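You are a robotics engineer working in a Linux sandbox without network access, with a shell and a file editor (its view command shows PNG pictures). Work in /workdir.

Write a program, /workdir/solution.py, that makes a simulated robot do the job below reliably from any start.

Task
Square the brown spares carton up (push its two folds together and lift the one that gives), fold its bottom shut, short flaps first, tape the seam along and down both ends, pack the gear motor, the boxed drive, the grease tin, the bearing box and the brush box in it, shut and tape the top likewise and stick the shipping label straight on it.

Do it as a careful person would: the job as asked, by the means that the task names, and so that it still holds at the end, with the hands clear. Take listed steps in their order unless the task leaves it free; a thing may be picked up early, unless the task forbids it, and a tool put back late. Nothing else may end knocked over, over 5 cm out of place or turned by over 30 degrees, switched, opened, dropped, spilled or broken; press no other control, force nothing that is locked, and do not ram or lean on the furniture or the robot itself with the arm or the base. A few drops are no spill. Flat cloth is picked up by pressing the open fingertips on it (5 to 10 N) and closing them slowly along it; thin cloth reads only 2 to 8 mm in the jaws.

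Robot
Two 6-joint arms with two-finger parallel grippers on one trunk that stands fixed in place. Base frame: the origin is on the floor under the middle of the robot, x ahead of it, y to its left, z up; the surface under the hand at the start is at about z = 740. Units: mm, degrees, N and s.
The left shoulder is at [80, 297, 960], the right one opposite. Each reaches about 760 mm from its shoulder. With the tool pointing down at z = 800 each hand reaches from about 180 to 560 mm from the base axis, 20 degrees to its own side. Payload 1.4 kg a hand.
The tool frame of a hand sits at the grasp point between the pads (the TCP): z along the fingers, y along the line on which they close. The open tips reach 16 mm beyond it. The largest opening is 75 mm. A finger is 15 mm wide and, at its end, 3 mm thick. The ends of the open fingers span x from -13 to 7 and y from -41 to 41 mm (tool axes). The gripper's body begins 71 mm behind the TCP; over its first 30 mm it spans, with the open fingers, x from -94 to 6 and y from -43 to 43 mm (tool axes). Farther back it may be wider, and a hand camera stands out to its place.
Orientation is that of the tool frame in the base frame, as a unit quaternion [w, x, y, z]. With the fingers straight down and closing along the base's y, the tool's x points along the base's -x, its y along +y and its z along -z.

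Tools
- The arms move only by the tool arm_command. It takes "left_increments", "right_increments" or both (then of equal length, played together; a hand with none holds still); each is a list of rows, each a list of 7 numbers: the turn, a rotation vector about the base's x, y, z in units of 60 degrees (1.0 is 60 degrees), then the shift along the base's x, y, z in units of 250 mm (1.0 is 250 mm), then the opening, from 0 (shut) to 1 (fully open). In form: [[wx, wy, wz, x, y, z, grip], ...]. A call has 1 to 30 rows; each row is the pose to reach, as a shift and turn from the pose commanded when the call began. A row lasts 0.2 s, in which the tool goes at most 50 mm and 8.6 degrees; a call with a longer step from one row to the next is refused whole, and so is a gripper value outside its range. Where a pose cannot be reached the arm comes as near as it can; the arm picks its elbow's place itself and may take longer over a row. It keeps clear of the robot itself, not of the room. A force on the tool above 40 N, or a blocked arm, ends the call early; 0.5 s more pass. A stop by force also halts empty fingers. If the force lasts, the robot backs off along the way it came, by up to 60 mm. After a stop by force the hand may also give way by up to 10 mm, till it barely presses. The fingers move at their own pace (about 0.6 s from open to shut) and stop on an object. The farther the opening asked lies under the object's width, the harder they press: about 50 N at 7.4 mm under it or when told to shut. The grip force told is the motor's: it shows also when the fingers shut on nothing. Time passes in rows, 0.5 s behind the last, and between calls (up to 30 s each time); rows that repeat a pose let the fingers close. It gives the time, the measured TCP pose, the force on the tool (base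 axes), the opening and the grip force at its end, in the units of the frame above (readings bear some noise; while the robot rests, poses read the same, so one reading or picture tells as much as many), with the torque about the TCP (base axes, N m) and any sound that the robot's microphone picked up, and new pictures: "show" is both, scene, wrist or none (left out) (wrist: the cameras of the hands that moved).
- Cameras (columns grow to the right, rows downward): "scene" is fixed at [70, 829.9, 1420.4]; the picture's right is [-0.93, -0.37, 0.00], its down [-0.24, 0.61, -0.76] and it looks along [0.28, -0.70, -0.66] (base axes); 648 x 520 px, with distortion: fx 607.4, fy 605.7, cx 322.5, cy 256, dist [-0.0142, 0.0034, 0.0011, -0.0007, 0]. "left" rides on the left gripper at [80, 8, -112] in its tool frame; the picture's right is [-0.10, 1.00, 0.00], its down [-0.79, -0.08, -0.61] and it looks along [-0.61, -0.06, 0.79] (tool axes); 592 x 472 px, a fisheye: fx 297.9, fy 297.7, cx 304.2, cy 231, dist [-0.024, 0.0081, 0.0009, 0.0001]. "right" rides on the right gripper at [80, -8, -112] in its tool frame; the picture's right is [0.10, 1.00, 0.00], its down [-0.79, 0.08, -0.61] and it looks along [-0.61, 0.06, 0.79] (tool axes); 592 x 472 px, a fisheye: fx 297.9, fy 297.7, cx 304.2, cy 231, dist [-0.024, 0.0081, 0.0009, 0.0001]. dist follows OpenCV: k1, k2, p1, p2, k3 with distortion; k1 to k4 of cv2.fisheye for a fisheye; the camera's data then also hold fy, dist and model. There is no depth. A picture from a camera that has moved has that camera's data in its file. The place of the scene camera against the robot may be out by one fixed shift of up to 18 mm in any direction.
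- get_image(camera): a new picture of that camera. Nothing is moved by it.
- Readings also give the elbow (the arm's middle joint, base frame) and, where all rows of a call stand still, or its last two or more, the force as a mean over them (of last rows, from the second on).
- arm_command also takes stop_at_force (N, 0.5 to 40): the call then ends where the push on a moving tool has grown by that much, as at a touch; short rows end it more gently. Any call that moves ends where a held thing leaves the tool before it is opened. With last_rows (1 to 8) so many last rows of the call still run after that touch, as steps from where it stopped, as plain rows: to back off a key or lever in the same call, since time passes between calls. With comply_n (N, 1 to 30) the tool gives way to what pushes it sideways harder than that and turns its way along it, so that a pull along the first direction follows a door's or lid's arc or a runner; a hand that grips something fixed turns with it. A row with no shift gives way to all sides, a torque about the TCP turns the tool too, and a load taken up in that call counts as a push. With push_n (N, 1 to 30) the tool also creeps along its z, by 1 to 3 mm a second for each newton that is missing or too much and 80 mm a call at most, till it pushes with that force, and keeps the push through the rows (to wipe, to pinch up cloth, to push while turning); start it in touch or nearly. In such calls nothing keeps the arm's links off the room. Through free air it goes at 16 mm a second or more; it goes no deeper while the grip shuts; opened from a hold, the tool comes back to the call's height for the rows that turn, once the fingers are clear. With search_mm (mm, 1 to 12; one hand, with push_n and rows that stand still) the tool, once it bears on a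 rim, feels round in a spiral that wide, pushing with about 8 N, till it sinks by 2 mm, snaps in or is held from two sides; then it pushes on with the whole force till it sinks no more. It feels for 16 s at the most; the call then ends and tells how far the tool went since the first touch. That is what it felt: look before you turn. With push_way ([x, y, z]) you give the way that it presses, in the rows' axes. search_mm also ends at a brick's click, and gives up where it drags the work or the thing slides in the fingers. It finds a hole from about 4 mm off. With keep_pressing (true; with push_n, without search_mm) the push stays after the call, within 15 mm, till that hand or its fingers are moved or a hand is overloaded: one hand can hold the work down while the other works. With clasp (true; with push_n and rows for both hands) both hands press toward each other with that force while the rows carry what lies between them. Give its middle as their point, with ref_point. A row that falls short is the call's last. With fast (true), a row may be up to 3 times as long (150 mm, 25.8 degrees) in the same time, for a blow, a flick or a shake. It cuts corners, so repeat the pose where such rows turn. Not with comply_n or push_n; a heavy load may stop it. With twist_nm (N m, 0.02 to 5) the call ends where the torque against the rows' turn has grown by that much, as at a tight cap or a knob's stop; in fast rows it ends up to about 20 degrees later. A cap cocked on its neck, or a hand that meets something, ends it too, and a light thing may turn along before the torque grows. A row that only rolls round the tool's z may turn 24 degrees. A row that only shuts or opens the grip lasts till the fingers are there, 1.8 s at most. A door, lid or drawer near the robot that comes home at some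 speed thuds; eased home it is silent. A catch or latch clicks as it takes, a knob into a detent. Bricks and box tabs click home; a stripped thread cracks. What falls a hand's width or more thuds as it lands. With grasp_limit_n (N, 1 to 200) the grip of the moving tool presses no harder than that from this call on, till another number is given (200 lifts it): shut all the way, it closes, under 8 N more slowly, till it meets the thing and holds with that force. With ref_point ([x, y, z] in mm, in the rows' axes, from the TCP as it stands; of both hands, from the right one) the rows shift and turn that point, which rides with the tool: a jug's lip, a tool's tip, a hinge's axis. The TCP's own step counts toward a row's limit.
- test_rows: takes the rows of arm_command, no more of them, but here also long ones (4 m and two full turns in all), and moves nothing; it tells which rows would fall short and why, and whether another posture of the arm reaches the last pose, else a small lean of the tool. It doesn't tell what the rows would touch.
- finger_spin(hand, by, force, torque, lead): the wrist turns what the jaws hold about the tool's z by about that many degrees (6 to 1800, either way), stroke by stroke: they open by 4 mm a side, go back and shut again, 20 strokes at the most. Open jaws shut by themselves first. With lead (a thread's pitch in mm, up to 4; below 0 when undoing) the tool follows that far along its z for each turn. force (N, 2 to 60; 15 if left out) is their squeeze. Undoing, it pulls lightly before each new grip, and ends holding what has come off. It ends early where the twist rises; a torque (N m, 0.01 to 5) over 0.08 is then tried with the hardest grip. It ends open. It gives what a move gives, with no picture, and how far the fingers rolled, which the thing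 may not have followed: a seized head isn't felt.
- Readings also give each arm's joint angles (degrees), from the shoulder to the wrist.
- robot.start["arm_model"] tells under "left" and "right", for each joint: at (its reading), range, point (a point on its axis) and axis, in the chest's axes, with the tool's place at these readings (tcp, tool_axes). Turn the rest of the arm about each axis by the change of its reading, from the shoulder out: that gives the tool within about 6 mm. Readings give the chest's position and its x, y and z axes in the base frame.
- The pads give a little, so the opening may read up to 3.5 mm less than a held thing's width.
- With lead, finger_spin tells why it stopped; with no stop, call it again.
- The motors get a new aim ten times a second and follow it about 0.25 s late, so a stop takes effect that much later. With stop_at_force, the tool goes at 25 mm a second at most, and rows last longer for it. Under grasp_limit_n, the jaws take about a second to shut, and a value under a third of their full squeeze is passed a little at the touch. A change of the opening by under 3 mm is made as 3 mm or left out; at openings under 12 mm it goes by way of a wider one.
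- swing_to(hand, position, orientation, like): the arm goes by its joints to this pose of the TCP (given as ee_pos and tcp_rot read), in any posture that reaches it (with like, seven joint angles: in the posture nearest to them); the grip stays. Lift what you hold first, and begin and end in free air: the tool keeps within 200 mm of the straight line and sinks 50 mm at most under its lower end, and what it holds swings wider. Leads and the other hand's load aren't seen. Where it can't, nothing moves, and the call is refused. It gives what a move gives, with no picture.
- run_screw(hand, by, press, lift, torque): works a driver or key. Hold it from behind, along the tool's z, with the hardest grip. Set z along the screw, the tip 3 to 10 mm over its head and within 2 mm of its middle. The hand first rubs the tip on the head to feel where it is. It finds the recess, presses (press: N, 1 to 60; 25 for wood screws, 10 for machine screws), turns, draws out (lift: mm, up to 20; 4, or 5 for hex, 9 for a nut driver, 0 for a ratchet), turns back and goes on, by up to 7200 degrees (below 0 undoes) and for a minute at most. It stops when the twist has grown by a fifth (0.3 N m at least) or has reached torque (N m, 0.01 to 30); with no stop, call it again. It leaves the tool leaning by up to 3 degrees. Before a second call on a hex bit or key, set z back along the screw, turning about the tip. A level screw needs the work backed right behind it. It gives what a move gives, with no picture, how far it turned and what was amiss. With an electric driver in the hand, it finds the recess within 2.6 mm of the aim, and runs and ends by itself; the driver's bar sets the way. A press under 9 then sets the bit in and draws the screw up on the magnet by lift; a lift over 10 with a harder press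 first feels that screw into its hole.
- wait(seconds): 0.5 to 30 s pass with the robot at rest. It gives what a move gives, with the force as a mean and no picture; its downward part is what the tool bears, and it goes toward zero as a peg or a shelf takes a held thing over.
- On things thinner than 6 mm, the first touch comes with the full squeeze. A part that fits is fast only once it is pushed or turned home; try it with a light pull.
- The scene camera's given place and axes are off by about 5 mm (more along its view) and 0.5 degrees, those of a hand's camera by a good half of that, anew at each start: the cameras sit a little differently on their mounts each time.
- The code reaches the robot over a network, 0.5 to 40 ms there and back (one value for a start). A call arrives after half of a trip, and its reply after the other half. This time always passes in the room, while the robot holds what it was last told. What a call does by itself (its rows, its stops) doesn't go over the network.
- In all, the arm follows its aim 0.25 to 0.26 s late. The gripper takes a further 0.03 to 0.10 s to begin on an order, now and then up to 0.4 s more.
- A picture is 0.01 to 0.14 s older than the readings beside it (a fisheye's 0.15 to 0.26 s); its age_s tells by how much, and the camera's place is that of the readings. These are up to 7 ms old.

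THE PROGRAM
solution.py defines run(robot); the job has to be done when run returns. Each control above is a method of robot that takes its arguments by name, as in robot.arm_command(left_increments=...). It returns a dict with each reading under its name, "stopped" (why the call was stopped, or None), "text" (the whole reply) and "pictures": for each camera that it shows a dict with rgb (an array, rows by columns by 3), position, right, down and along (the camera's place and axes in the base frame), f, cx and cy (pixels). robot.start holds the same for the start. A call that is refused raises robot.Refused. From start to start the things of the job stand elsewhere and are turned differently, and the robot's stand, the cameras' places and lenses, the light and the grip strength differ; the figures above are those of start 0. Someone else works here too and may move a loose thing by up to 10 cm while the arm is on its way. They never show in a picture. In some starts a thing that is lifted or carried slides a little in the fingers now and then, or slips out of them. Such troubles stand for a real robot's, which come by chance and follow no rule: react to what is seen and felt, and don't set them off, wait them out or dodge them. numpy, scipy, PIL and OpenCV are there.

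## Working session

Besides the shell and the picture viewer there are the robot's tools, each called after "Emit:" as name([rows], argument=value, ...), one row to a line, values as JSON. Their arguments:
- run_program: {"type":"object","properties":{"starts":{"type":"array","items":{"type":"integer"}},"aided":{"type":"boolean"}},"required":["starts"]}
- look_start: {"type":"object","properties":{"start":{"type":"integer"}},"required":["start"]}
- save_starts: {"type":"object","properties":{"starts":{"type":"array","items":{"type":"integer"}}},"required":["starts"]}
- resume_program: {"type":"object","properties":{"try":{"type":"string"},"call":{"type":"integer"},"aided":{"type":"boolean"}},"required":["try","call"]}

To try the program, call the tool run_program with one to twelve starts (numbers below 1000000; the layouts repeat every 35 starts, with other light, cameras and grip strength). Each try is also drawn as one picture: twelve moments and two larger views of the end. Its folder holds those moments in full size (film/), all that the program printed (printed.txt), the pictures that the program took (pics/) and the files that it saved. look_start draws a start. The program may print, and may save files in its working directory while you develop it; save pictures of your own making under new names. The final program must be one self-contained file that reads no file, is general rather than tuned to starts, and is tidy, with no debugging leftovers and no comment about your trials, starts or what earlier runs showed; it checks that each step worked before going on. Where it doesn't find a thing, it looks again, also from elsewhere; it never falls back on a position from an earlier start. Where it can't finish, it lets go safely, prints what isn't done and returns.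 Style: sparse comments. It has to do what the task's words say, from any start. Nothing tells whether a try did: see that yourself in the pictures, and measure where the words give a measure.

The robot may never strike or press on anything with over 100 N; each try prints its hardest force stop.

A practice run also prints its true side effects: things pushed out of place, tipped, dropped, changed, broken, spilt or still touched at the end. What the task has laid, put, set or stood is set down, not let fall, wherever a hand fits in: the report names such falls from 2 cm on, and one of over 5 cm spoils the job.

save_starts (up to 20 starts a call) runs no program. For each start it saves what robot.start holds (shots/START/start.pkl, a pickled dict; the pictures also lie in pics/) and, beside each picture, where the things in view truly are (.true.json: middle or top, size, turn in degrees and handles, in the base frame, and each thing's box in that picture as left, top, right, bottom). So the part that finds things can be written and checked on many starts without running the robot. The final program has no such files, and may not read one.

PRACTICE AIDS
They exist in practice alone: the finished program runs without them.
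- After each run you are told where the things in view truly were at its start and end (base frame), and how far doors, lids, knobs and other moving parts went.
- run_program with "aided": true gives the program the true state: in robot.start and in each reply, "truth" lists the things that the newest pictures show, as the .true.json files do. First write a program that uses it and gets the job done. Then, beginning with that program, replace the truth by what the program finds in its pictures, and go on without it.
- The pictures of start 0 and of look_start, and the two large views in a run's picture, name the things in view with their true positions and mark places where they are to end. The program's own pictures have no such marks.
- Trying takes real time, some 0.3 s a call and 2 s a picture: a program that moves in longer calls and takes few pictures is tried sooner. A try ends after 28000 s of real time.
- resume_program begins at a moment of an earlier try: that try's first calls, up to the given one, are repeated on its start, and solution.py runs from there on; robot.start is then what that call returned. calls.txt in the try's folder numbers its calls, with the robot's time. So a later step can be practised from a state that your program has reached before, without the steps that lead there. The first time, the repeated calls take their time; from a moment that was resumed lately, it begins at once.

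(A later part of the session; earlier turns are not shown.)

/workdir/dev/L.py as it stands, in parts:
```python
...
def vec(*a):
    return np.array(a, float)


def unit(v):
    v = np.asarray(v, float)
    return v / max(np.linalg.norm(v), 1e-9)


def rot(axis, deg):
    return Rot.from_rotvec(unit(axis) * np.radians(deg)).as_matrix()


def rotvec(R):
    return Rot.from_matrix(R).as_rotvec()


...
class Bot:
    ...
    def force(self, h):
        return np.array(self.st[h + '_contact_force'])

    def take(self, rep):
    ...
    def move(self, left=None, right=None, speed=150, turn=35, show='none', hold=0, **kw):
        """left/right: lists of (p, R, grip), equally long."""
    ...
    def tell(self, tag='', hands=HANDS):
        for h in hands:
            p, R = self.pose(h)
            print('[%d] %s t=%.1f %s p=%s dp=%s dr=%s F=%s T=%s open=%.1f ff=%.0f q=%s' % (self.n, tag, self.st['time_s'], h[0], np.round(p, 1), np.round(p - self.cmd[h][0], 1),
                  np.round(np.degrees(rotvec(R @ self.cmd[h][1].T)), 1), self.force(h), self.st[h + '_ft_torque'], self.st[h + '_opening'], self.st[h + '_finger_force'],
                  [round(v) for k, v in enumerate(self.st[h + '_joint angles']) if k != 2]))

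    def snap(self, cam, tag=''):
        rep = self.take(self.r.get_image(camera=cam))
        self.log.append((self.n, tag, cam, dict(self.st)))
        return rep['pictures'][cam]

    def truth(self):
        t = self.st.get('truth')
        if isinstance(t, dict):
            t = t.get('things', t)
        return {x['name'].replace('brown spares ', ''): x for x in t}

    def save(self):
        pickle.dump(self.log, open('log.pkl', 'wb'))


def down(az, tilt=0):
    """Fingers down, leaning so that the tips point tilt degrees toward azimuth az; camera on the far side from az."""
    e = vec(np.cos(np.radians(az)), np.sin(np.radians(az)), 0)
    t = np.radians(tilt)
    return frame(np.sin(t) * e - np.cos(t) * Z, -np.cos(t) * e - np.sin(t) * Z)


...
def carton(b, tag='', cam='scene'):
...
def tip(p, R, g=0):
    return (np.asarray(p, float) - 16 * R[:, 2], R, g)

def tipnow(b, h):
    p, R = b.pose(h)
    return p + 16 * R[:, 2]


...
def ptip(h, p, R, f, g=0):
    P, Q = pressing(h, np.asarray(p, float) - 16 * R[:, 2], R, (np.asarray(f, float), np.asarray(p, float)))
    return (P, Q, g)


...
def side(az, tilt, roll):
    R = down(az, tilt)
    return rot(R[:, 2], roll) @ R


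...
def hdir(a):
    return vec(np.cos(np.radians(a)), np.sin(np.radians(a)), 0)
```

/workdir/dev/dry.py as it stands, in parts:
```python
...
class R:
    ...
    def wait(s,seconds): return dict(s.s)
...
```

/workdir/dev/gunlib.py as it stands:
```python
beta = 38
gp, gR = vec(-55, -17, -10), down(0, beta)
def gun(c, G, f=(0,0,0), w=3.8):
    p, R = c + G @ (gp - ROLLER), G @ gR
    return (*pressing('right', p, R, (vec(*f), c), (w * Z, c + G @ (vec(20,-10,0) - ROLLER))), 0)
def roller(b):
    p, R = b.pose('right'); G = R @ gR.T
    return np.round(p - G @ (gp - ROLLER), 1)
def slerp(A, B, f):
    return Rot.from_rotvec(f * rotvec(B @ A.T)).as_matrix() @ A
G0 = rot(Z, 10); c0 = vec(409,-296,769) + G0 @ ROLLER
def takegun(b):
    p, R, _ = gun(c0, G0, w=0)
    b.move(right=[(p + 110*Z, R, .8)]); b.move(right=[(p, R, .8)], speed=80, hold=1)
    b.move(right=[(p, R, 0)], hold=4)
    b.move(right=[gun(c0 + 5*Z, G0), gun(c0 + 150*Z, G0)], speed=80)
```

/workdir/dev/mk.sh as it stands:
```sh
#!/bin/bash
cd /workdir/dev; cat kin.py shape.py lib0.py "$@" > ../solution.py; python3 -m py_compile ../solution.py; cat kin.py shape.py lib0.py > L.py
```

View /tmp/m.png

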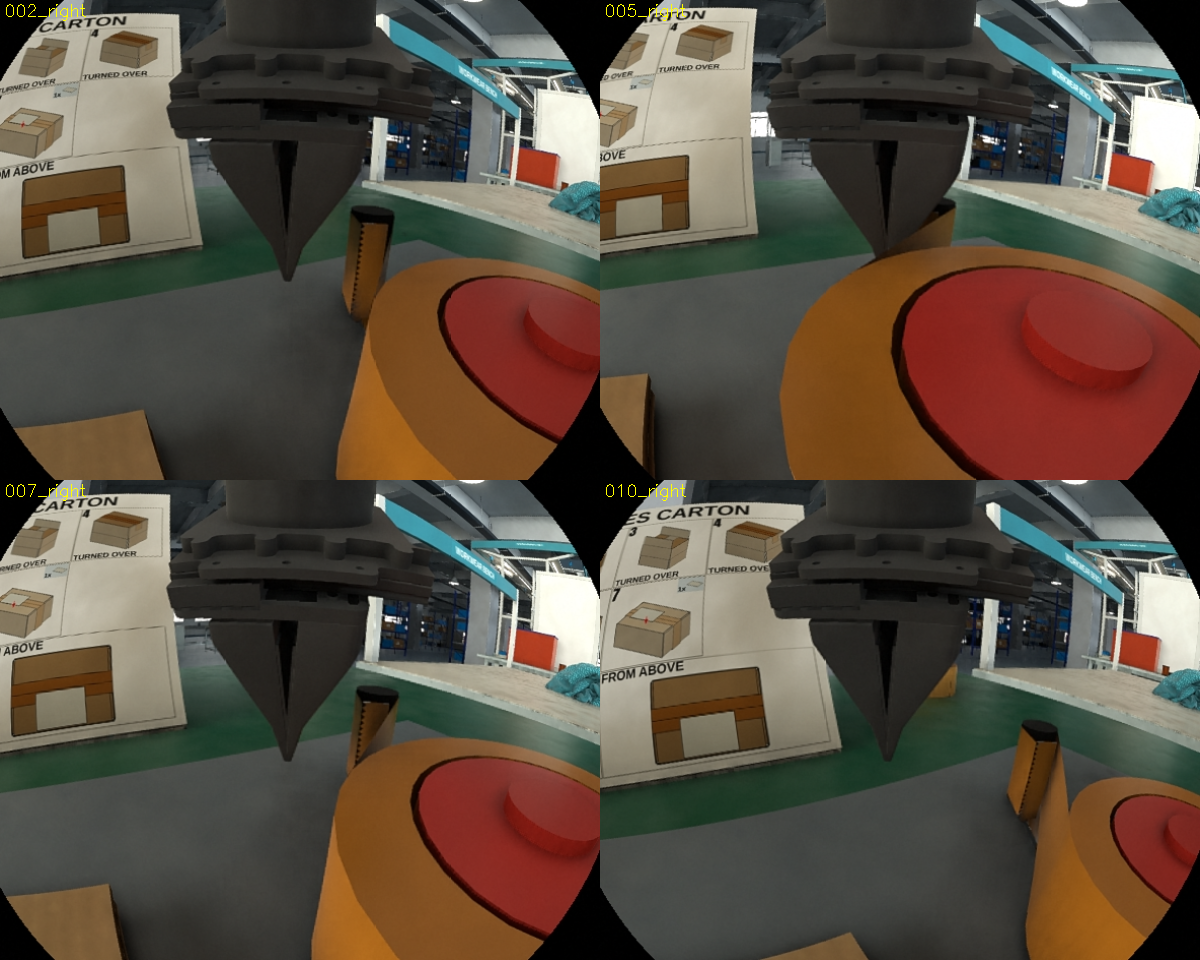

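```bash
cd /workdir/dev
cat > e6.py <<'EOF'
def slerp(A, B, f):
    return Rot.from_rotvec(f * rotvec(B @ A.T)).as_matrix() @ A
def square(b, top=150):
    RL = side(-50, 40, -90)
    RR = side(50, 30, 90)
    x = 352
    b.move(left=[tip(vec(x,215,870), RL), tip(vec(x,212,765), RL)], right=[tip(vec(x,-212,870), RR),tip(vec(x,-206,765), RR)])
    b.move(left=[ptip('left', (x,205,739), RL, (0,0,0))], right=[ptip('right', (x,-203,747), RR, (0,0,0))], speed=30)
    yl, yr, zl = 197, -197, 738
    L, Rr = [], []
    for f, dz in [(4,0), (8, 8), (8, 16), (12, 25), (12,35)]:
        u = unit(vec(0, yl - yr, -dz))
        L.append(ptip('left', (x,yl,zl), RL, -f*u - Z)); Rr.append(ptip('right', (x,yr,746+dz), RR, f*u))
    b.move(left=L, right=Rr, speed=30)
    def arc(th, f, sh=0, dn=0, R=RR, low=4, xx=x):
        t = np.radians(th)
        C = vec(xx, -35 - sh - 160*np.cos(t) - 2 - 2*np.sin(t), 743.5 + 160*np.sin(t) - low)
        u = unit(vec(xx, yl - sh, zl) - C)
        return ptip('left', (x,yl - sh,zl), RL, -f*u*[1,1,0] - 1*Z), ptip('right', C, R, f*u - dn*Z)
    R2 = rot(X, -20) @ down(0, 20)
    for seq in ([(20,9),(30,7),(45,5,20),(60,4,50)], [(75,3,80,0,slerp(RR,R2,.4),6),(90,3,100,0,slerp(RR,R2,.8),8),(100,2,100,2,R2,8)]):
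        w = [arc(*s) for s in seq]
        b.move(left=[a for a, _ in w], right=[a for _, a in w], speed=60, hold=1); b.tell(); carton(b)
    b.move(left=[tip(vec(x-20,yl-50,790), RL), tip(vec(x-40,300,900), RL)]); carton(b)
    for th in range(110, top+1, 20):
        b.move(right=[arc(th, 1, 100, 3, R2, 6)[1]], speed=50, hold=1); b.tell('', ['right']); carton(b)
    b.move(right=[arc(th, 0, 100, 0, R2, 6)[1] for th in range(top, 80, -10)], speed=60); carton(b)
    p, R = b.cmd['right']
    b.move(right=[(p + vec(0,-80,40), R)]); carton(b)
def run(robot):
    b = Bot(robot)
    square(b)
    b.take(robot.wait(seconds=5)); carton(b)
    b.save()
EOF
./mk.sh e6.py; python3 dry.py | grep -A1 -E "REACH|look"
```

```text
(no output)
```

Emit:
run_program(starts=[5], aided=true)

```text
start 5: the program ran to its end; ended at 33 s after 21 calls; force stops 0; side effects: none; picture: runs/018_start5/film.png
truly, at the start (base frame, mm): brown spares carton middle [385.0, 80.0, 742.0], turned -90.0 degrees; gear motor middle [311.0, -405.0, 760.0], turned -94.0 degrees; brown spares carton inside top [340.0, 80.0, 823.0], turned -90.0 degrees; boxed drive middle [587.0, 87.0, 756.0], turned -173.0 degrees; grease tin middle [374.0, -472.0, 760.0], turned 178.0 degrees; bearing box middle [252.0, 440.0, 754.0], turned -60.0 degrees; brush box middle [502.0, 400.0, 751.0], turned -91.0 degrees; shipping label middle [505.0, 295.0, 815.0], turned -90.0 degrees; label feeder middle [531.0, 295.0, 777.0], turned -90.0 degrees; brown spares carton left wall middle [385.0, 115.0, 748.0], turned to 2.0 degrees (shut 90.0, open 0.0); red tape gun middle [409.0, -296.0, 769.0], turned 10.0 degrees; brown spares carton left bottom flap middle [298.0, 115.0, 748.0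], turned to 0.0 degrees (shut 90.0, open 0.0); brown spares carton left top flap middle [472.0, 115.0, 748.0], turned to 0.0 degrees (shut 90.0, open 0.0); brown spares carton front bottom flap middle [294.0, 80.0, 742.0], turned to 0.0 degrees (shut 90.0, open 0.0); brown spares carton front top flap middle [476.0, 80.0, 742.0], turned to 0.0 degrees (shut 90.0, open 0.0); brown spares carton right bottom flap middle [298.0, -115.0, 745.0], turned to -0.0 degrees (shut 90.0, open 0.0)
truly, at the end (base frame, mm): brown spares carton middle [378.0, -8.0, 759.0], turned -97.0 degrees; gear motor middle [311.0, -405.0, 760.0], turned -94.0 degrees; brown spares carton inside top [333.0, 9.0, 839.0], turned -97.0 degrees; boxed drive middle [587.0, 87.0, 756.0], turned -173.0 degrees; grease tin middle [374.0, -472.0, 760.0], turned 178.0 degrees; bearing box middle [252.0, 440.0, 754.0], turned -60.0 degrees; brush box middle [502.0, 400.0, 751.0], turned -91.0 degrees; shipping label middle [505.0, 295.0, 815.0], turned -90.0 degrees; brown spares carton back wall middle [359.0, -164.0, 791.0], turned to 178.0 degrees (shut 90.0, open 0.0); brown spares carton back top flap middle [449.0, -175.0, 794.0], turned to -1.0 degrees (shut 90.0, open 0.0); brown spares carton back bottom flap middle [268.0, -153.0, 788.0], turned to 0.1 degrees (shut 90.0, open 0.0); red tape gun middle [409.0, -296.0, 769.0], turned 10.0 degrees; label feeder middle [531.0, 295.0, 777.0], turned -90.0 degrees; brown spares carton front bottom flap middle [287.0, 3.0, 757.0], turned to 1.5 degrees (shut 90.0, open 0.0); brown spares carton front top flap middle [469.0, -19.0, 762.0], turned to -0.1 degrees (shut 90.0, open 0.0); brown spares carton left wall middle [382.0, 27.0, 761.0],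 turned to 2.0 degrees (shut 90.0, open 0.0)
truly, parts that move: brown spares carton left wall turns from 90 (shut) to 0 (open) degrees: 2 at the start, 2 to 2.2 on the way, 2 at the end; brown spares carton left bottom flap turns from 90 (shut) to 0 (open) degrees: 0 at the start, -1.3 to 0 on the way, -1.3 at the end; brown spares carton left top flap turns from 90 (shut) to 0 (open) degrees: 0 at the start, 0 to 0.1 on the way, 0.1 at the end; brown spares carton front bottom flap turns from 90 (shut) to 0 (open) degrees: 0 at the start, 0 to 1.5 on the way, 1.5 at the end; brown spares carton front top flap turns from 90 (shut) to 0 (open) degrees: 0 at the start, -0.1 to 0 on the way, -0.1 at the end; brown spares carton right bottom flap turns from 90 (shut) to 0 (open) degrees: -0 at the start, -0.2 to -0 on the way, -0.2 at the end; brown spares carton right wall turns from 90 (shut) to 0 (open) degrees: 2 at the start, 2 to 2.2 on the way, 2 at the end; brown spares carton back wall turns from 90 (shut) to 0 (open) degrees: 178 at the start, 177.8 to 178 on the way, 178 at the end
[4]  t=10.9 l p=[370.6 177.1 756.7] dp=[30.2 31.3  2.9] dr=[ 5.3 -5.3  6.2] F=[-2.6 16.8 11.4] T=[0.1, -0.01, 0.0] open=0.0 ff=39 q=[5, 30, 149, -35, 68, 55]
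[4]  t=10.9 r p=[ 352.5 -202.4  882.4] dp=[ 11.2 -37.1 -10.7] dr=[-9.4 -1.6 -4.4] F=[ -1.1 -12.5   2.7] T=[-0.14, 0.01, 0.0] open=0.0 ff=40 q=[5, -1, 132, 26, 77, 50]
   CARTON  c=[406.0, 58.0, 776.0] yaw=-94.0 tilt=17 bbf=0 bw=177 fbf=0 lbf=0 ltf=0 lw=2 rbf=0 rw=2
[6]  t=13.9 l p=[358.7 100.2 760.8] dp=[16.3 -1.6 10.4] dr=[-1.1 -3.9  1. ] F=[1.2 1.2 3.2] T=[0.05, -0.03, 0.08] open=0.0 ff=39 q=[19, 32, 147, -39, 70, 65]
[6]  t=13.9 r p=[346.1 -94.2 900.4] dp=[0.5 0.6 1.1] dr=[ 0.4 -0.  -0. ] F=[-0.6 -1.3 -0.7] T=[0.03, 0.01, 0.02] open=0.0 ff=40 q=[43, 23, 95, 58, 115, 40]
   CARTON  c=[381.0, -9.0, 759.0] yaw=-98.0 tilt=8 bbf=0 bw=178 fbf=1 lbf=-1 ltf=0 lw=2 rbf=0 rw=2
   CARTON  c=[378.0, -8.0, 759.0] yaw=-97.0 tilt=8 bbf=0 btf=-1 bw=178 fbf=1 ftf=0 lw=2 rbf=0 rw=2
[10]  t=17.8 r p=[344.1 -73.4 893.6] dp=[-0.1 -1.   0.7] dr=[0.4 0.2 0.4] F=[-0.4 -1.1  0.2] T=[0.01, -0.01, 0.04] open=0.0 ff=40 q=[46, 28, 90, 61, 116, 42]
   CARTON  c=[378.0, -8.0, 759.0] yaw=-97.0 tilt=8 bbf=0 btf=-1 bw=178 fbf=1 lbf=-1 lw=2 rbf=0 rw=2
[12]  t=19.7 r p=[343.8 -25.1 865.2] dp=[-0.2 -1.   1.1] dr=[ 0.4  0.2 -0. ] F=[-1.  -1.  -0.1] T=[0.0, 0.01, -0.01] open=0.0 ff=40 q=[50, 38, 80, 63, 116, 48]
   CARTON  c=[378.0, -8.0, 759.0] yaw=-97.0 tilt=8 bbf=0 bw=178 fbf=1 ftf=0 lbf=-1 ltf=0 lw=2 rw=2
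[14]  t=21.7 r p=[343.    9.5 822.7] dp=[-0.8 -2.5  1.8] dr=[-0.   0.5  0. ] F=[-0.5 -0.2  0.4] T=[0.02, -0.01, 0.02] open=0.0 ff=40 q=[53, 48, 73, 62, 116, 51]
   CARTON  c=[378.0, -8.0, 759.0] yaw=-97.0 tilt=8 bbf=0 bw=178 fbf=1 ftf=0 lbf=-1 ltf=0 lw=2 rw=2
   CARTON  c=[378.0, -8.0, 759.0] yaw=-97.0 tilt=8 bbf=0 btf=-1 bw=178 fbf=1 lw=2 rbf=0 rw=2
   CARTON  c=[378.0, -8.0, 759.0] yaw=-97.0 tilt=8 bbf=0 btf=-1 bw=178 fbf=1 rbf=0 rw=2
   CARTON  c=[378.0, -8.0, 759.0] yaw=-97.0 tilt=8 bbf=0 btf=-1 bw=178 fbf=1 rbf=0 rw=2
```

```bash
cd /workdir/dev; cat > e10.py <<'EOF'
def trial(b, x, leanL, leanR, F, azL=-50):
    t = b.truth(); 
    RL = side(azL, leanL, -90)
    RR = rot(X, leanR) @ down(0, 15)
    b.move(left=[tip(vec(x,215,790), RL), tip(vec(x,210,750), RL)], right=[tip(vec(x,-212,790), RR),tip(vec(x,-210,750), RR)])
    b.move(left=[ptip('left', (x,210,740), RL, (0,0,-4))], right=[ptip('right', (x,-210,741), RR, (0,0,-3))], speed=30)
    zl, zr = tipnow(b,'left')[2], tipnow(b,'right')[2]
    b.move(left=[ptip('left', (x,198,zl), RL, (0,-5,-3))], right=[ptip('right', (x,-205,zr+2), RR, (0,0,0)), ptip('right', (x,-198,zr+2), RR, (0,4,0))], speed=40)
    A, C = tipnow(b,'left'), tipnow(b,'right')
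    print('trial', x, leanL, leanR, F, np.round([zl, zr],1), np.round(A,1), np.round(C,1))
    def at(th, f):
        t, t0 = np.radians([th, 2])
        c = C + 160 * vec(0, np.cos(t0) - np.cos(t), np.sin(t) - np.sin(t0))
        u = unit(A - c)
        return ptip('left', (A[0], A[1], zl), RL, -f*u - 8*Z), ptip('right', c, RR, f*u)
    for seq in ([(2,8),(5,12),(9,F)], [(14,F),(22,14),(35,9)]):
        w = [at(*s) for s in seq]
        b.move(left=[a for a, _ in w], right=[a for _, a in w], speed=50)
        a, c = tipnow(b,'left'), tipnow(b,'right')
        b.snap('scene'); t = b.truth()
        print('   d=%.1f' % (np.linalg.norm(a - c) - np.linalg.norm(A - C)), np.round(a - A), np.round(c - C), b.force('left'), b.force('right'), [v['now'] for k, v in t.items() if 'wall' in k][:1], t.get('carton', {}).get('tilt'), t.get('carton', {}).get('yaw'))
    w = [at(*s) for s in [(22,5),(10,4),(2,3),(2,0)]]
    b.move(left=[a for a, _ in w], right=[a for _, a in w], speed=80)
    b.move(left=[tip(vec(x,212,750), RL)], right=[tip(vec(x,-212,750), RR)])
def run(robot):
    b = Bot(robot)
    b.move(left=[tip(vec(350,215,870), side(-50,40,-90))], right=[tip(vec(350,-212,870), down(0,15))])
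    for a in [(352,40,0,20), (365,40,0,20), (365,33,0,20), (365,47,0,20), (365,40,10,20), (365,40,0,15), (365,40,0,26)]:
        trial(b, *a)
EOF
./mk.sh e10.py; python3 dry.py | grep -A1 -E "REACH|look"
```

```text
(no output)
```

Emit:
run_program(starts=[5], aided=true)

```text
start 5: the program ran to its end; ended at 94 s after 64 calls; force stops 3, the hardest at 40 N; side effects: none; picture: runs/019_start5/film.png
truly, at the start (base frame, mm): brown spares carton middle [385.0, 80.0, 742.0], turned -90.0 degrees; gear motor middle [311.0, -405.0, 760.0], turned -94.0 degrees; brown spares carton inside top [340.0, 80.0, 823.0], turned -90.0 degrees; boxed drive middle [587.0, 87.0, 756.0], turned -173.0 degrees; grease tin middle [374.0, -472.0, 760.0], turned 178.0 degrees; bearing box middle [252.0, 440.0, 754.0], turned -60.0 degrees; brush box middle [502.0, 400.0, 751.0], turned -91.0 degrees; shipping label middle [505.0, 295.0, 815.0], turned -90.0 degrees; label feeder middle [531.0, 295.0, 777.0], turned -90.0 degrees; brown spares carton left wall middle [385.0, 115.0, 748.0], turned to 2.0 degrees (shut 90.0, open 0.0); red tape gun middle [409.0, -296.0, 769.0], turned 10.0 degrees; brown spares carton left bottom flap middle [298.0, 115.0, 748.0], turned to 0.0 degrees (shut 90.0, open 0.0); brown spares carton left top flap middle [472.0, 115.0, 748.0], turned to 0.0 degrees (shut 90.0, open 0.0); brown spares carton front bottom flap middle [294.0, 80.0, 742.0], turned to 0.0 degrees (shut 90.0, open 0.0); brown spares carton front top flap middle [476.0, 80.0, 742.0], turned to 0.0 degrees (shut 90.0, open 0.0); brown spares carton right bottom flap middle [298.0, -115.0, 745.0], turned to -0.0 degrees (shut 90.0, open 0.0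)
truly, at the end (base frame, mm): brown spares carton middle [411.0, 74.0, 742.0], turned -88.0 degrees; gear motor middle [311.0, -405.0, 760.0], turned -94.0 degrees; brown spares carton inside top [367.0, 72.0, 823.0], turned -88.0 degrees; boxed drive middle [587.0, 87.0, 756.0], turned -173.0 degrees; grease tin middle [374.0, -472.0, 760.0], turned 178.0 degrees; bearing box middle [252.0, 440.0, 754.0], turned -60.0 degrees; brush box middle [502.0, 400.0, 751.0], turned -91.0 degrees; shipping label middle [505.0, 295.0, 815.0], turned -90.0 degrees; brown spares carton right bottom flap middle [331.0, -122.0, 763.0], turned to 0.0 degrees (shut 90.0, open 0.0); red tape gun middle [409.0, -296.0, 769.0], turned 10.0 degrees; brown spares carton left bottom flap middle [323.0, 109.0, 766.0], turned to 0.3 degrees (shut 90.0, open 0.0); brown spares carton left wall middle [410.0, 112.0, 767.0], turned to 15.3 degrees (shut 90.0, open 0.0); brown spares carton back bottom flap middle [326.0, -84.0, 787.0], turned to 0.9 degrees (shut 90.0, open 0.0); brown spares carton back wall middle [417.0, -80.0, 788.0], turned to 164.7 degrees (shut 90.0, open 0.0); brown spares carton front bottom flap middle [320.0, 71.0, 742.0], turned to 0.6 degrees (shut 90.0, open 0.0); brown spares carton left top flap middle [497.0, 116.0, 767.0], turned to 0.0 degrees (shut 90.0, open 0.0)
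truly, parts that move: brown spares carton left wall turns from 90 (shut) to 0 (open) degrees: 2 at the start, 2 to 51.5 on the way, 15.3 at the end; brown spares carton left bottom flap turns from 90 (shut) to 0 (open) degrees: 0 at the start, 0 to 0.6 on the way, 0.3 at the end; brown spares carton left top flap turns from 90 (shut) to 0 (open) degrees: 0 at the start, 0 to 0 on the way, 0 at the end; brown spares carton front bottom flap turns from 90 (shut) to 0 (open) degrees: 0 at the start, 0 to 1.2 on the way, 0.6 at the end; brown spares carton front top flap turns from 90 (shut) to 0 (open) degrees: 0 at the start, 0 to 0 on the way, 0 at the end; brown spares carton right bottom flap turns from 90 (shut) to 0 (open) degrees: -0 at the start, -1.4 to 1.1 on the way, 0 at the end; brown spares carton right wall turns from 90 (shut) to 0 (open) degrees: 2 at the start, 2 to 51.5 on the way, 15.3 at the end; brown spares carton back wall turns from 90 (shut) to 0 (open) degrees: 178 at the start, 128.5 to 178 on the way, 164.7 at the end
trial 352 40 0 20 [737.4 741.6] [342.1 190.3 739.5] [ 351.5 -201.2  743.7]
   d=-9.2 [-1. -3.  1.] [ 5.  7. 18.] [ 0.  18.9  6.9] [  0.2 -20.4   1. ] [8.4] 0 -88.0
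   d=-19.5 [-1. -1. -1.] [ 6. 31. 88.] [-1.   9.5  6.1] [ 1.1 -7.6  3.7] [35.3] 0 -88.0
STOPPED stopped in row 5 (left hand): the force on the tool passed its limit at 40 N (the readings are from after the stop); the commanded pose is now the measured one
trial 365 40 0 20 [737.5 741.4] [360.8 206.4 738.3] [ 364.2 -206.9  743.7]
   d=-31.1 [ -8. -10.   1.] [ 9. 23. 23.] [-0.9 18.8  6.5] [ -0.8 -17.7   2.9] [11.8] 0 -88.0
   d=-41.7 [-9. -8. -0.] [ 6. 45. 86.] [-0.3  6.9  5.3] [ 0.3 -5.6  1.3] [36.4] 0 -88.0
trial 365 33 0 20 [737.7 741.5] [356.9 190.6 738.4] [ 363.  -202.4  743.5]
   d=-11.8 [-1. -3.  1.] [ 4. 10. 22.] [-0.6 20.2  6.2] [ -1.  -20.3   3.7] [14.1] 0 -87.0
   d=-27.7 [-0. -0. -0.] [ 6. 39. 87.] [0.  9.  4.7] [-0.6 -6.1  1.5] [40.4] 0 -87.0
STOPPED stopped in row 6 (left hand): the force on the tool passed its limit at 40 N (the readings are from after the stop); the commanded pose is now the measured one
trial 365 47 0 20 [737.4 741.3] [356.6 194.8 738.2] [ 362.  -208.3  741.9]
   d=-23.0 [-7. -6.  0.] [11. 19. 28.] [-1.2 19.8  7.1] [ -0.9 -18.2   4.3] [17.0] 0 -87.0
   d=-40.4 [-7. -6. -1.] [11. 48. 90.] [0.1 5.1 5.2] [ 1.2 -4.6  1. ] [42.5] 0 -85.0
STOPPED stopped in row 4 (left hand): the force on the tool passed its limit at 40 N (the readings are from after the stop); the commanded pose is now the measured one
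trial 365 40 10 20 [737.5 741. ] [359.  202.5 738.2] [ 362.2 -210.4  741.8]
   d=-38.3 [-13. -11.   1.] [13. 31. 33.] [-1.6 16.4  7.5] [ -1.6 -14.3   3.1] [19.8] 0 -85.0
   d=-54.4 [-17. -13.   0.] [ 2. 54. 88.] [-1.7  5.4  4.7] [ 0.6 -3.5 -0.3] [43.1] 0 -85.0
trial 365 40 0 15 [737.4 741.7] [357.7 191.7 738. ] [ 364.4 -202.5  744.8]
   d=-14.3 [-5. -2.  0.] [10. 14. 27.] [-0.8 16.2  6.7] [ -0.3 -15.5   4.5] [22.3] 0 -85.0
   d=-43.1 [-5. -4.  0.] [ 6. 52. 87.] [0.3 7.3 4. ] [ 0.  -4.5  1.1] [49.2] 0 -86.0
trial 365 40 0 26 [737.6 741.7] [355.8 191.1 738.3] [ 366.4 -202.4  745. ]
   d=-31.6 [-8. -5.  1.] [17. 31. 40.] [-3.  26.8  9. ] [  0.3 -27.   12.2] [29.6] 0 -85.0
   d=-49.8 [-9. -5. -0.] [ 4. 58. 87.] [-2.3  9.2  7.3] [ 0.  -2.9  0.8] [51.5] 0 -87.0
```

```bash
cd /workdir/dev
cat > sq.py <<'EOF'
def slerp(A, B, f):
    return Rot.from_rotvec(f * rotvec(B @ A.T)).as_matrix() @ A
def both(b, w, **kw):
    return b.move(left=[a for a, _ in w], right=[a for _, a in w], **kw)
def open_up(b, x=360):
    RL = side(-50, 40, -90); RR = down(0, 15)
    b.move(left=[tip(vec(x,215,870), RL), tip(vec(x,210,750), RL)], right=[tip(vec(x,-212,870), RR),tip(vec(x,-210,750), RR)])
    b.move(left=[ptip('left', (x,210,740), RL, (0,0,-3))], right=[ptip('right', (x,-210,741), RR, (0,0,-3))], speed=30)
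    zl, zr = tipnow(b,'left')[2], tipnow(b,'right')[2]
    both(b, [(ptip('left', (x,208,zl+1), RL, (0,0,0)), ptip('right', (x,-208,zr+2), RR, (0,0,0))), (ptip('left', (x,198,zl+1), RL, (0,-4,0)), ptip('right', (x,-198,zr+2), RR, (0,4,0)))], speed=40)
    A, C = tipnow(b,'left'), tipnow(b,'right'); A[2] = zl
    print(np.round([zl, zr],1), np.round(A,1), np.round(C,1))
    def at(th, f, dl=8, sh=0, dn=0, R=RR):
        t, t0 = np.radians([th, 2])
        c = C + 160 * vec(0, np.cos(t0) - np.cos(t), np.sin(t) - np.sin(t0))
        u = unit(A - c)
        return ptip('left', A - sh*Y + (Z if dl == 0 else 0), RL, -f*u*[1,1,0] - dl*Z), ptip('right', c - sh*Y, R, f*u - dn*Z)
    both(b, [at(*s) for s in [(2,4),(2,8),(5,12),(9,20),(14,20),(22,14),(35,8)]], speed=50)
    print('d', np.linalg.norm(tipnow(b,'left') - tipnow(b,'right')) - np.linalg.norm(A - C))
    return at, RL, RR, A
EOF
cat > e6.py <<'EOF'
def run(robot):
    b = Bot(robot)
    at, RL, RR, A = open_up(b); carton(b)
    R2 = rot(X, -22) @ down(0, 25)
    both(b, [at(*s) for s in [(45,5,0,5),(60,4,0,50),(75,3,0,80,0,slerp(RR,R2,.4)),(90,3,0,100,0,slerp(RR,R2,.8)),(100,2,0,100,3,R2)]], speed=60); b.tell(); carton(b)
    b.move(left=[tip(A + vec(-20,-50,50), RL), tip(vec(320,300,900), RL)]); carton(b)
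    for th in range(110, 171, 20):
        b.move(right=[at(th, 1, 0, 100, 3, R2)[1]], speed=50, hold=1); b.tell('', ['right']); carton(b)
    b.move(right=[at(th, 0, 0, 100, 0, R2)[1] for th in range(170, 80, -10)], speed=60); carton(b)
    p, R = b.cmd['right']
    b.move(right=[(p + vec(0,-80,40), R)]); carton(b)
    b.take(robot.wait(seconds=5)); carton(b)
    b.save()
EOF
./mk.sh sq.py e6.py; python3 dry.py | grep -A1 -E "REACH|look"
```

```text
(no output)
```

Emit:
run_program(starts=[5], aided=true)

```text
start 5: the program ran to its end; ended at 38 s after 24 calls; force stops 0; side effects: none; picture: runs/020_start5/film.png
truly, at the start (base frame, mm): brown spares carton middle [385.0, 80.0, 742.0], turned -90.0 degrees; gear motor middle [311.0, -405.0, 760.0], turned -94.0 degrees; brown spares carton inside top [340.0, 80.0, 823.0], turned -90.0 degrees; boxed drive middle [587.0, 87.0, 756.0], turned -173.0 degrees; grease tin middle [374.0, -472.0, 760.0], turned 178.0 degrees; bearing box middle [252.0, 440.0, 754.0], turned -60.0 degrees; brush box middle [502.0, 400.0, 751.0], turned -91.0 degrees; shipping label middle [505.0, 295.0, 815.0], turned -90.0 degrees; label feeder middle [531.0, 295.0, 777.0], turned -90.0 degrees; brown spares carton left wall middle [385.0, 115.0, 748.0], turned to 2.0 degrees (shut 90.0, open 0.0); red tape gun middle [409.0, -296.0, 769.0], turned 10.0 degrees; brown spares carton left bottom flap middle [298.0, 115.0, 748.0], turned to 0.0 degrees (shut 90.0, open 0.0); brown spares carton left top flap middle [472.0, 115.0, 748.0], turned to 0.0 degrees (shut 90.0, open 0.0); brown spares carton front bottom flap middle [294.0, 80.0, 742.0], turned to 0.0 degrees (shut 90.0, open 0.0); brown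 spares carton front top flap middle [476.0, 80.0, 742.0], turned to 0.0 degrees (shut 90.0, open 0.0); brown spares carton right bottom flap middle [298.0, -115.0, 745.0], turned to -0.0 degrees (shut 90.0, open 0.0)
truly, at the end (base frame, mm): brown spares carton middle [390.0, 121.0, 742.0], turned -95.0 degrees; gear motor middle [311.0, -405.0, 760.0], turned -94.0 degrees; brown spares carton inside top [346.0, 125.0, 823.0], turned -95.0 degrees; boxed drive middle [587.0, 87.0, 756.0], turned -173.0 degrees; grease tin middle [374.0, -472.0, 760.0], turned 178.0 degrees; bearing box middle [252.0, 440.0, 754.0], turned -60.0 degrees; brush box middle [502.0, 400.0, 751.0], turned -91.0 degrees; shipping label middle [505.0, 295.0, 815.0], turned -90.0 degrees; red tape gun middle [409.0, -296.0, 769.0], turned 10.0 degrees; brown spares carton left bottom flap middle [306.0, 163.0, 748.0], turned to 0.4 degrees (shut 90.0, open 0.0); brown spares carton left wall middle [393.0, 156.0, 748.0], turned to 2.0 degrees (shut 90.0, open 0.0); brown spares carton front bottom flap middle [299.0, 128.0, 742.0], turned to 0.0 degrees (shut 90.0, open 0.0); brown spares carton right wall middle [375.0, -74.0, 745.0], turned to 2.0 degrees (shut 90.0, open 0.0); brown spares carton right bottom flap middle [287.0, -66.0, 745.0], turned to 0.1 degrees (shut 90.0, open 0.0); label feeder middle [531.0, 295.0, 777.0], turned -90.0 degrees; brown spares carton back wall middle [377.0, -38.0, 751.0], turned to 178.0 degrees (shut 90.0, open 0.0)
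truly, parts that move: brown spares carton left wall turns from 90 (shut) to 0 (open) degrees: 2 at the start, 2 to 2.1 on the way, 2 at the end; brown spares carton left bottom flap turns from 90 (shut) to 0 (open) degrees: 0 at the start, 0 to 0.4 on the way, 0.4 at the end; brown spares carton left top flap turns from 90 (shut) to 0 (open) degrees: 0 at the start, 0 to 0 on the way, 0 at the end; brown spares carton front bottom flap turns from 90 (shut) to 0 (open) degrees: 0 at the start, 0 to 0 on the way, 0 at the end; brown spares carton front top flap turns from 90 (shut) to 0 (open) degrees: 0 at the start, 0 to 0 on the way, 0 at the end; brown spares carton right bottom flap turns from 90 (shut) to 0 (open) degrees: -0 at the start, -0 to 0.1 on the way, 0.1 at the end; brown spares carton right wall turns from 90 (shut) to 0 (open) degrees: 2 at the start, 2 to 2 on the way, 2 at the end; brown spares carton back wall turns from 90 (shut) to 0 (open) degrees: 178 at the start, 178 to 178 on the way, 178 at the end
[737.6 741.4] [361.  196.  737.6] [ 360.9 -194.2  744.8]
d -2.9514618565074215
   CARTON  c=[385.0, 81.0, 766.0] yaw=-91.0 tilt=12 bbf=0 bw=178 fbf=0 lbf=0 lw=2 rbf=0 rw=2
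[6]  t=15.1 l p=[395.4 138.3 760.3] dp=[41.  39.7  5.7] dr=[ 5.9 -6.8  8.8] F=[-1.8 16.3 12. ] T=[0.2, -0.05, 0.11] open=0.0 ff=39 q=[14, 31, 146, -37, 78, 64]
[6]  t=15.1 r p=[ 326.8 -185.6  935.4] dp=[-24.  -95.9  36.3] dr=[-22.9   6.9   0.7] F=[ -1.  -16.1   8.2] T=[-0.09, -0.09, -0.23] open=0.0 ff=40 q=[42, 22, 98, 74, 132, 36]
   CARTON  c=[405.0, 33.0, 794.0] yaw=-102.0 tilt=27 bbf=0 bw=178 fbf=0 lbf=0 ltf=0 lw=2 rbf=0 rw=2
   CARTON  c=[390.0, 121.0, 742.0] yaw=-95.0 tilt=0 bbf=0 btf=0 bw=178 lbf=0 lw=2 rbf=0 rw=2
[10]  t=19.1 r p=[351.1 -69.6 893.9] dp=[ 0.5 -1.8  0.8] dr=[0.1 0.  0.1] F=[-2.3 -2.4 -0.2] T=[0.02, 0.04, 0.05] open=0.0 ff=40 q=[48, 28, 90, 59, 120, 42]
   CARTON  c=[390.0, 121.0, 742.0] yaw=-95.0 tilt=0 bbf=0 btf=0 bw=178 fbf=0 lbf=0 lw=2 rbf=0 rw=2
[12]  t=21.1 r p=[350.1 -21.2 865. ] dp=[-0.4 -1.3  0.7] dr=[ 0.2  0.3 -0. ] F=[-0.7 -1.3  0.1] T=[0.01, 0.0, -0.01] open=0.0 ff=40 q=[52, 39, 80, 61, 120, 48]
   CARTON  c=[390.0, 121.0, 742.0] yaw=-95.0 tilt=0 bbf=0 btf=0 bw=178 fbf=0 lbf=0 lw=2 rbf=0 rw=2
[14]  t=23.0 r p=[349.8  13.3 822.6] dp=[-0.4 -2.3  1.4] dr=[ 0.1  0.5 -0. ] F=[ 0.3 -1.7  0.3] T=[0.0, 0.04, 0.03] open=0.0 ff=40 q=[55, 49, 72, 61, 120, 51]
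   CARTON  c=[390.0, 121.0, 742.0] yaw=-95.0 tilt=0 bbf=0 btf=0 bw=178 fbf=0 lbf=0 lw=2 rbf=0 rw=2
[16]  t=24.9 r p=[350.9  33.3 773.5] dp=[ 0.5 -2.   3.8] dr=[-0.1  0.5  0. ] F=[-1.4 -1.4  1. ] T=[-0.01, 0.04, 0.05] open=0.0 ff=40 q=[56, 58, 68, 57, 120, 52]
   CARTON  c=[390.0, 121.0, 742.0] yaw=-95.0 tilt=0 bbf=0 btf=0 bw=178 fbf=0 lbf=0 lw=2 rbf=0 rw=2
   CARTON  c=[390.0, 121.0, 742.0] yaw=-95.0 tilt=0 bbf=0 btf=0 bw=178 lbf=0 lw=2 rbf=0 rw=2
   CARTON  c=[390.0, 121.0, 742.0] yaw=-95.0 tilt=0 bw=178 fbf=0 lbf=0 lw=2 rbf=0 rw=2
   CARTON  c=[390.0, 121.0, 742.0] yaw=-95.0 tilt=0 bw=178 fbf=0 lbf=0 lw=2 rbf=0 rw=2
```

```bash
cd /workdir/dev; cat > e10.py <<'EOF'
def trial(b, leanL, leanR, hR, F, azL=-50, off=-22):
    c = b.truth().get('carton', b.c); b.c = c
    ey, ex = -hdir(c['yaw']), hdir(c['yaw'] + 90)
    A = vec(*c['centre']) + 115*ey + off*ex; C = A - 390*ey; A[2] = C[2] = 740
    RL = side(azL, leanL, -90)
    RR = rot(X, leanR) @ down(0, 15) if leanR < 20 else side(50, leanR, 90)
    b.move(left=[tip(A + 7*ey + 12*Z, RL)], right=[tip(C - 12*ey + 12*Z, RR)])
    b.move(left=[ptip('left', A + 7*ey - 2*Z, RL, (0,0,-6))], right=[ptip('right', C - 12*ey + Z, RR, (0,0,-3))], speed=30)
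    A, zr = tipnow(b,'left'), tipnow(b,'right')[2]
    C[2] = zr + hR
    b.move(right=[ptip('right', C - 10*ey, RR, (0,0,0)), ptip('right', C, RR, (0,0,0)), ptip('right', C + 3*ey, RR, 4*ey)], speed=40)
    C = tipnow(b,'right'); u = unit(A - C)
    out = []
    for f in F:
        both(b, [(ptip('left', A, RL, -f*u - 7*Z), ptip('right', C + 7*Z, RR, f*u))], speed=60)
        b.snap('scene'); t = b.truth()
        out += [v['now'] for k, v in t.items() if 'wall' in k and 'back' not in k][:1]
        if out[-1] > 2.8: break
    print('L', leanL, azL, 'R', leanR, hR, 'real h %.1f' % (C[2] - zr), 'd %.1f' % np.linalg.norm(A - C), 'dA', np.round(tipnow(b,'left') - A, 1), out)
    both(b, [(ptip('left', A, RL, -3*Z), ptip('right', C, RR, 0*u)), (tip(A + 12*Z + 5*ey, RL), tip(C - 8*ey + 5*Z, RR))], speed=100)
    b.snap('scene')
def run(robot):
    b = Bot(robot); b.c = None
    b.move(left=[tip(vec(350,215,870), side(-50,40,-90))], right=[tip(vec(350,-212,870), down(0,15))])
    F = (12, 18, 25)
    for a in [(48,0,2), (40,0,2), (32,0,2), (24,0,2), (16,0,2), (48,30,3), (48,30,5), (48,30,7), (48,30,9), (32,30,3), (32,30,5), (32,30,7), (32,30,9)]:
        trial(b, *a, F)
EOF
./mk.sh sq.py e10.py; python3 dry.py 2>&1| grep -A1 -E "REACH|look|Error"
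```

```text
(no output)
```

Emit:
run_program(starts=[5], aided=true)

```text
start 5: the program ran to its end; ended at 143 s after 140 calls; force stops 0; side effects: none; picture: runs/021_start5/film.png
truly, at the start (base frame, mm): brown spares carton middle [385.0, 80.0, 742.0], turned -90.0 degrees; gear motor middle [311.0, -405.0, 760.0], turned -94.0 degrees; brown spares carton inside top [340.0, 80.0, 823.0], turned -90.0 degrees; boxed drive middle [587.0, 87.0, 756.0], turned -173.0 degrees; grease tin middle [374.0, -472.0, 760.0], turned 178.0 degrees; bearing box middle [252.0, 440.0, 754.0], turned -60.0 degrees; brush box middle [502.0, 400.0, 751.0], turned -91.0 degrees; shipping label middle [505.0, 295.0, 815.0], turned -90.0 degrees; label feeder middle [531.0, 295.0, 777.0], turned -90.0 degrees; brown spares carton left wall middle [385.0, 115.0, 748.0], turned to 2.0 degrees (shut 90.0, open 0.0); red tape gun middle [409.0, -296.0, 769.0], turned 10.0 degrees; brown spares carton left bottom flap middle [298.0, 115.0, 748.0], turned to 0.0 degrees (shut 90.0, open 0.0); brown spares carton left top flap middle [472.0, 115.0, 748.0], turned to 0.0 degrees (shut 90.0, open 0.0); brown spares carton front bottom flap middle [294.0, 80.0, 742.0], turned to 0.0 degrees (shut 90.0, open 0.0); brown spares carton front top flap middle [476.0, 80.0, 742.0], turned to 0.0 degrees (shut 90.0, open 0.0); brown spares carton right bottom flap middle [298.0, -115.0, 745.0], turned to -0.0 degrees (shut 90.0, open 0.0)
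truly, at the end (base frame, mm): brown spares carton middle [357.0, 88.0, 742.0], turned -76.0 degrees; gear motor middle [311.0, -405.0, 760.0], turned -94.0 degrees; brown spares carton inside top [313.0, 77.0, 823.0], turned -76.0 degrees; boxed drive middle [587.0, 87.0, 756.0], turned -173.0 degrees; grease tin middle [374.0, -472.0, 760.0], turned 178.0 degrees; bearing box middle [252.0, 440.0, 754.0], turned -60.0 degrees; brush box middle [502.0, 400.0, 751.0], turned -91.0 degrees; shipping label middle [505.0, 295.0, 815.0], turned -90.0 degrees; brown spares carton left wall middle [348.0, 122.0, 748.0], turned to 2.0 degrees (shut 90.0, open 0.0); brown spares carton back wall middle [394.0, -68.0, 751.0], turned to 178.0 degrees (shut 90.0, open 0.0); brown spares carton back bottom flap middle [305.0, -89.0, 751.0], turned to 0.1 degrees (shut 90.0, open 0.0); red tape gun middle [432.0, -309.0, 769.0], turned 8.0 degrees; brown spares carton left top flap middle [433.0, 142.0, 748.0], turned to 0.1 degrees (shut 90.0, open 0.0); brown spares carton left bottom flap middle [263.0, 101.0, 748.0], turned to 0.1 degrees (shut 90.0, open 0.0); brown spares carton back top flap middle [483.0, -46.0, 751.0], turned to -0.1 degrees (shut 90.0, open 0.0); brown spares carton front top flap middle [445.0, 109.0, 742.0], turned to -0.0 degrees (shut 90.0, open 0.0)
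truly, parts that move: brown spares carton left wall turns from 90 (shut) to 0 (open) degrees: 2 at the start, 2 to 4.1 on the way, 2 at the end; brown spares carton left bottom flap turns from 90 (shut) to 0 (open) degrees: 0 at the start, 0 to 0.1 on the way, 0.1 at the end; brown spares carton left top flap turns from 90 (shut) to 0 (open) degrees: 0 at the start, 0 to 0.1 on the way, 0.1 at the end; brown spares carton front bottom flap turns from 90 (shut) to 0 (open) degrees: 0 at the start, 0 to 0.2 on the way, 0.2 at the end; brown spares carton front top flap turns from 90 (shut) to 0 (open) degrees: 0 at the start, 0 to 0 on the way, -0 at the end; brown spares carton right bottom flap turns from 90 (shut) to 0 (open) degrees: -0 at the start, -0 to 0.1 on the way, 0.1 at the end; brown spares carton right wall turns from 90 (shut) to 0 (open) degrees: 2 at the start, 2 to 4.1 on the way, 2 at the end; brown spares carton back wall turns from 90 (shut) to 0 (open) degrees: 178 at the start, 175.9 to 178 on the way, 178 at the end
L 48 -50 R 0 2 real h 3.4 d 392.9 dA [ 0.5 -3.   1.7] [2.0, 3.7]
L 40 -50 R 0 2 real h 3.7 d 392.5 dA [-1.1 -5.4  2.3] [2.0, 2.0, 3.3]
L 32 -50 R 0 2 real h 3.7 d 392.3 dA [-1.5 -4.2  2.1] [2.0, 2.0, 4.1]
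L 24 -50 R 0 2 real h 4.0 d 391.8 dA [-1.1 -5.   1.9] [2.0, 2.0, 4.1]
L 16 -50 R 0 2 real h 4.2 d 391.3 dA [-0.3 -5.4  1.5] [2.0, 3.6]
L 48 -50 R 30 3 real h 3.3 d 396.3 dA [-56.7 -57.5  20.2] [2.0, 2.0, 2.0]
L 48 -50 R 30 5 real h 20.2 d 387.0 dA [ -8.9 -40.3  51.4] [2.0, 2.0, 2.0]
L 48 -50 R 30 7 real h 22.0 d 387.4 dA [ -7.4 -40.9  51.3] [2.0, 2.0, 2.0]
L 48 -50 R 30 9 real h 25.2 d 388.0 dA [ -8.4 -40.9  51.8] [2.0, 2.0, 2.0]
L 32 -50 R 30 3 real h 18.6 d 387.5 dA [ 15.9 -55.4  63.3] [2.0, 2.0, 2.0]
L 32 -50 R 30 5 real h 21.1 d 387.6 dA [ 15.  -55.5  62.6] [2.0, 2.0, 2.0]
L 32 -50 R 30 7 real h 22.3 d 389.2 dA [ 15.3 -55.9  63.2] [2.0, 2.0, 2.0]
L 32 -50 R 30 9 real h 24.4 d 388.3 dA [ 16.1 -56.4  63.1] [2.0, 2.0, 2.0]
```

```bash
cd /workdir/dev; python3 - <<'EOF'
s=open('e10.py').read()
s=s.replace("rot(X, leanR) @ down(0, 15) if leanR < 20 else side(50, leanR, 90)","rot(X, leanR) @ down(0, 20)")
s=s.replace("F = (12, 18, 25)","F = (8, 12, 17, 23, 29)")
i=s.index("    for a in [(48,0,2)"); s=s[:i]+"    for a in [(30,0,2), (30,18,1), (30,18,3), (30,18,5), (30,18,7), (30,10,5), (30,10,7), (30,0,7), (30,-8,2), (30,0,2)]:\n        trial(b, *a, F)\n"
open('e10.py','w').write(s)
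EOF
./mk.sh sq.py e10.py; python3 dry.py 2>&1| grep -A1 -E "REACH|look|Error"
```

```text
(no output)
```

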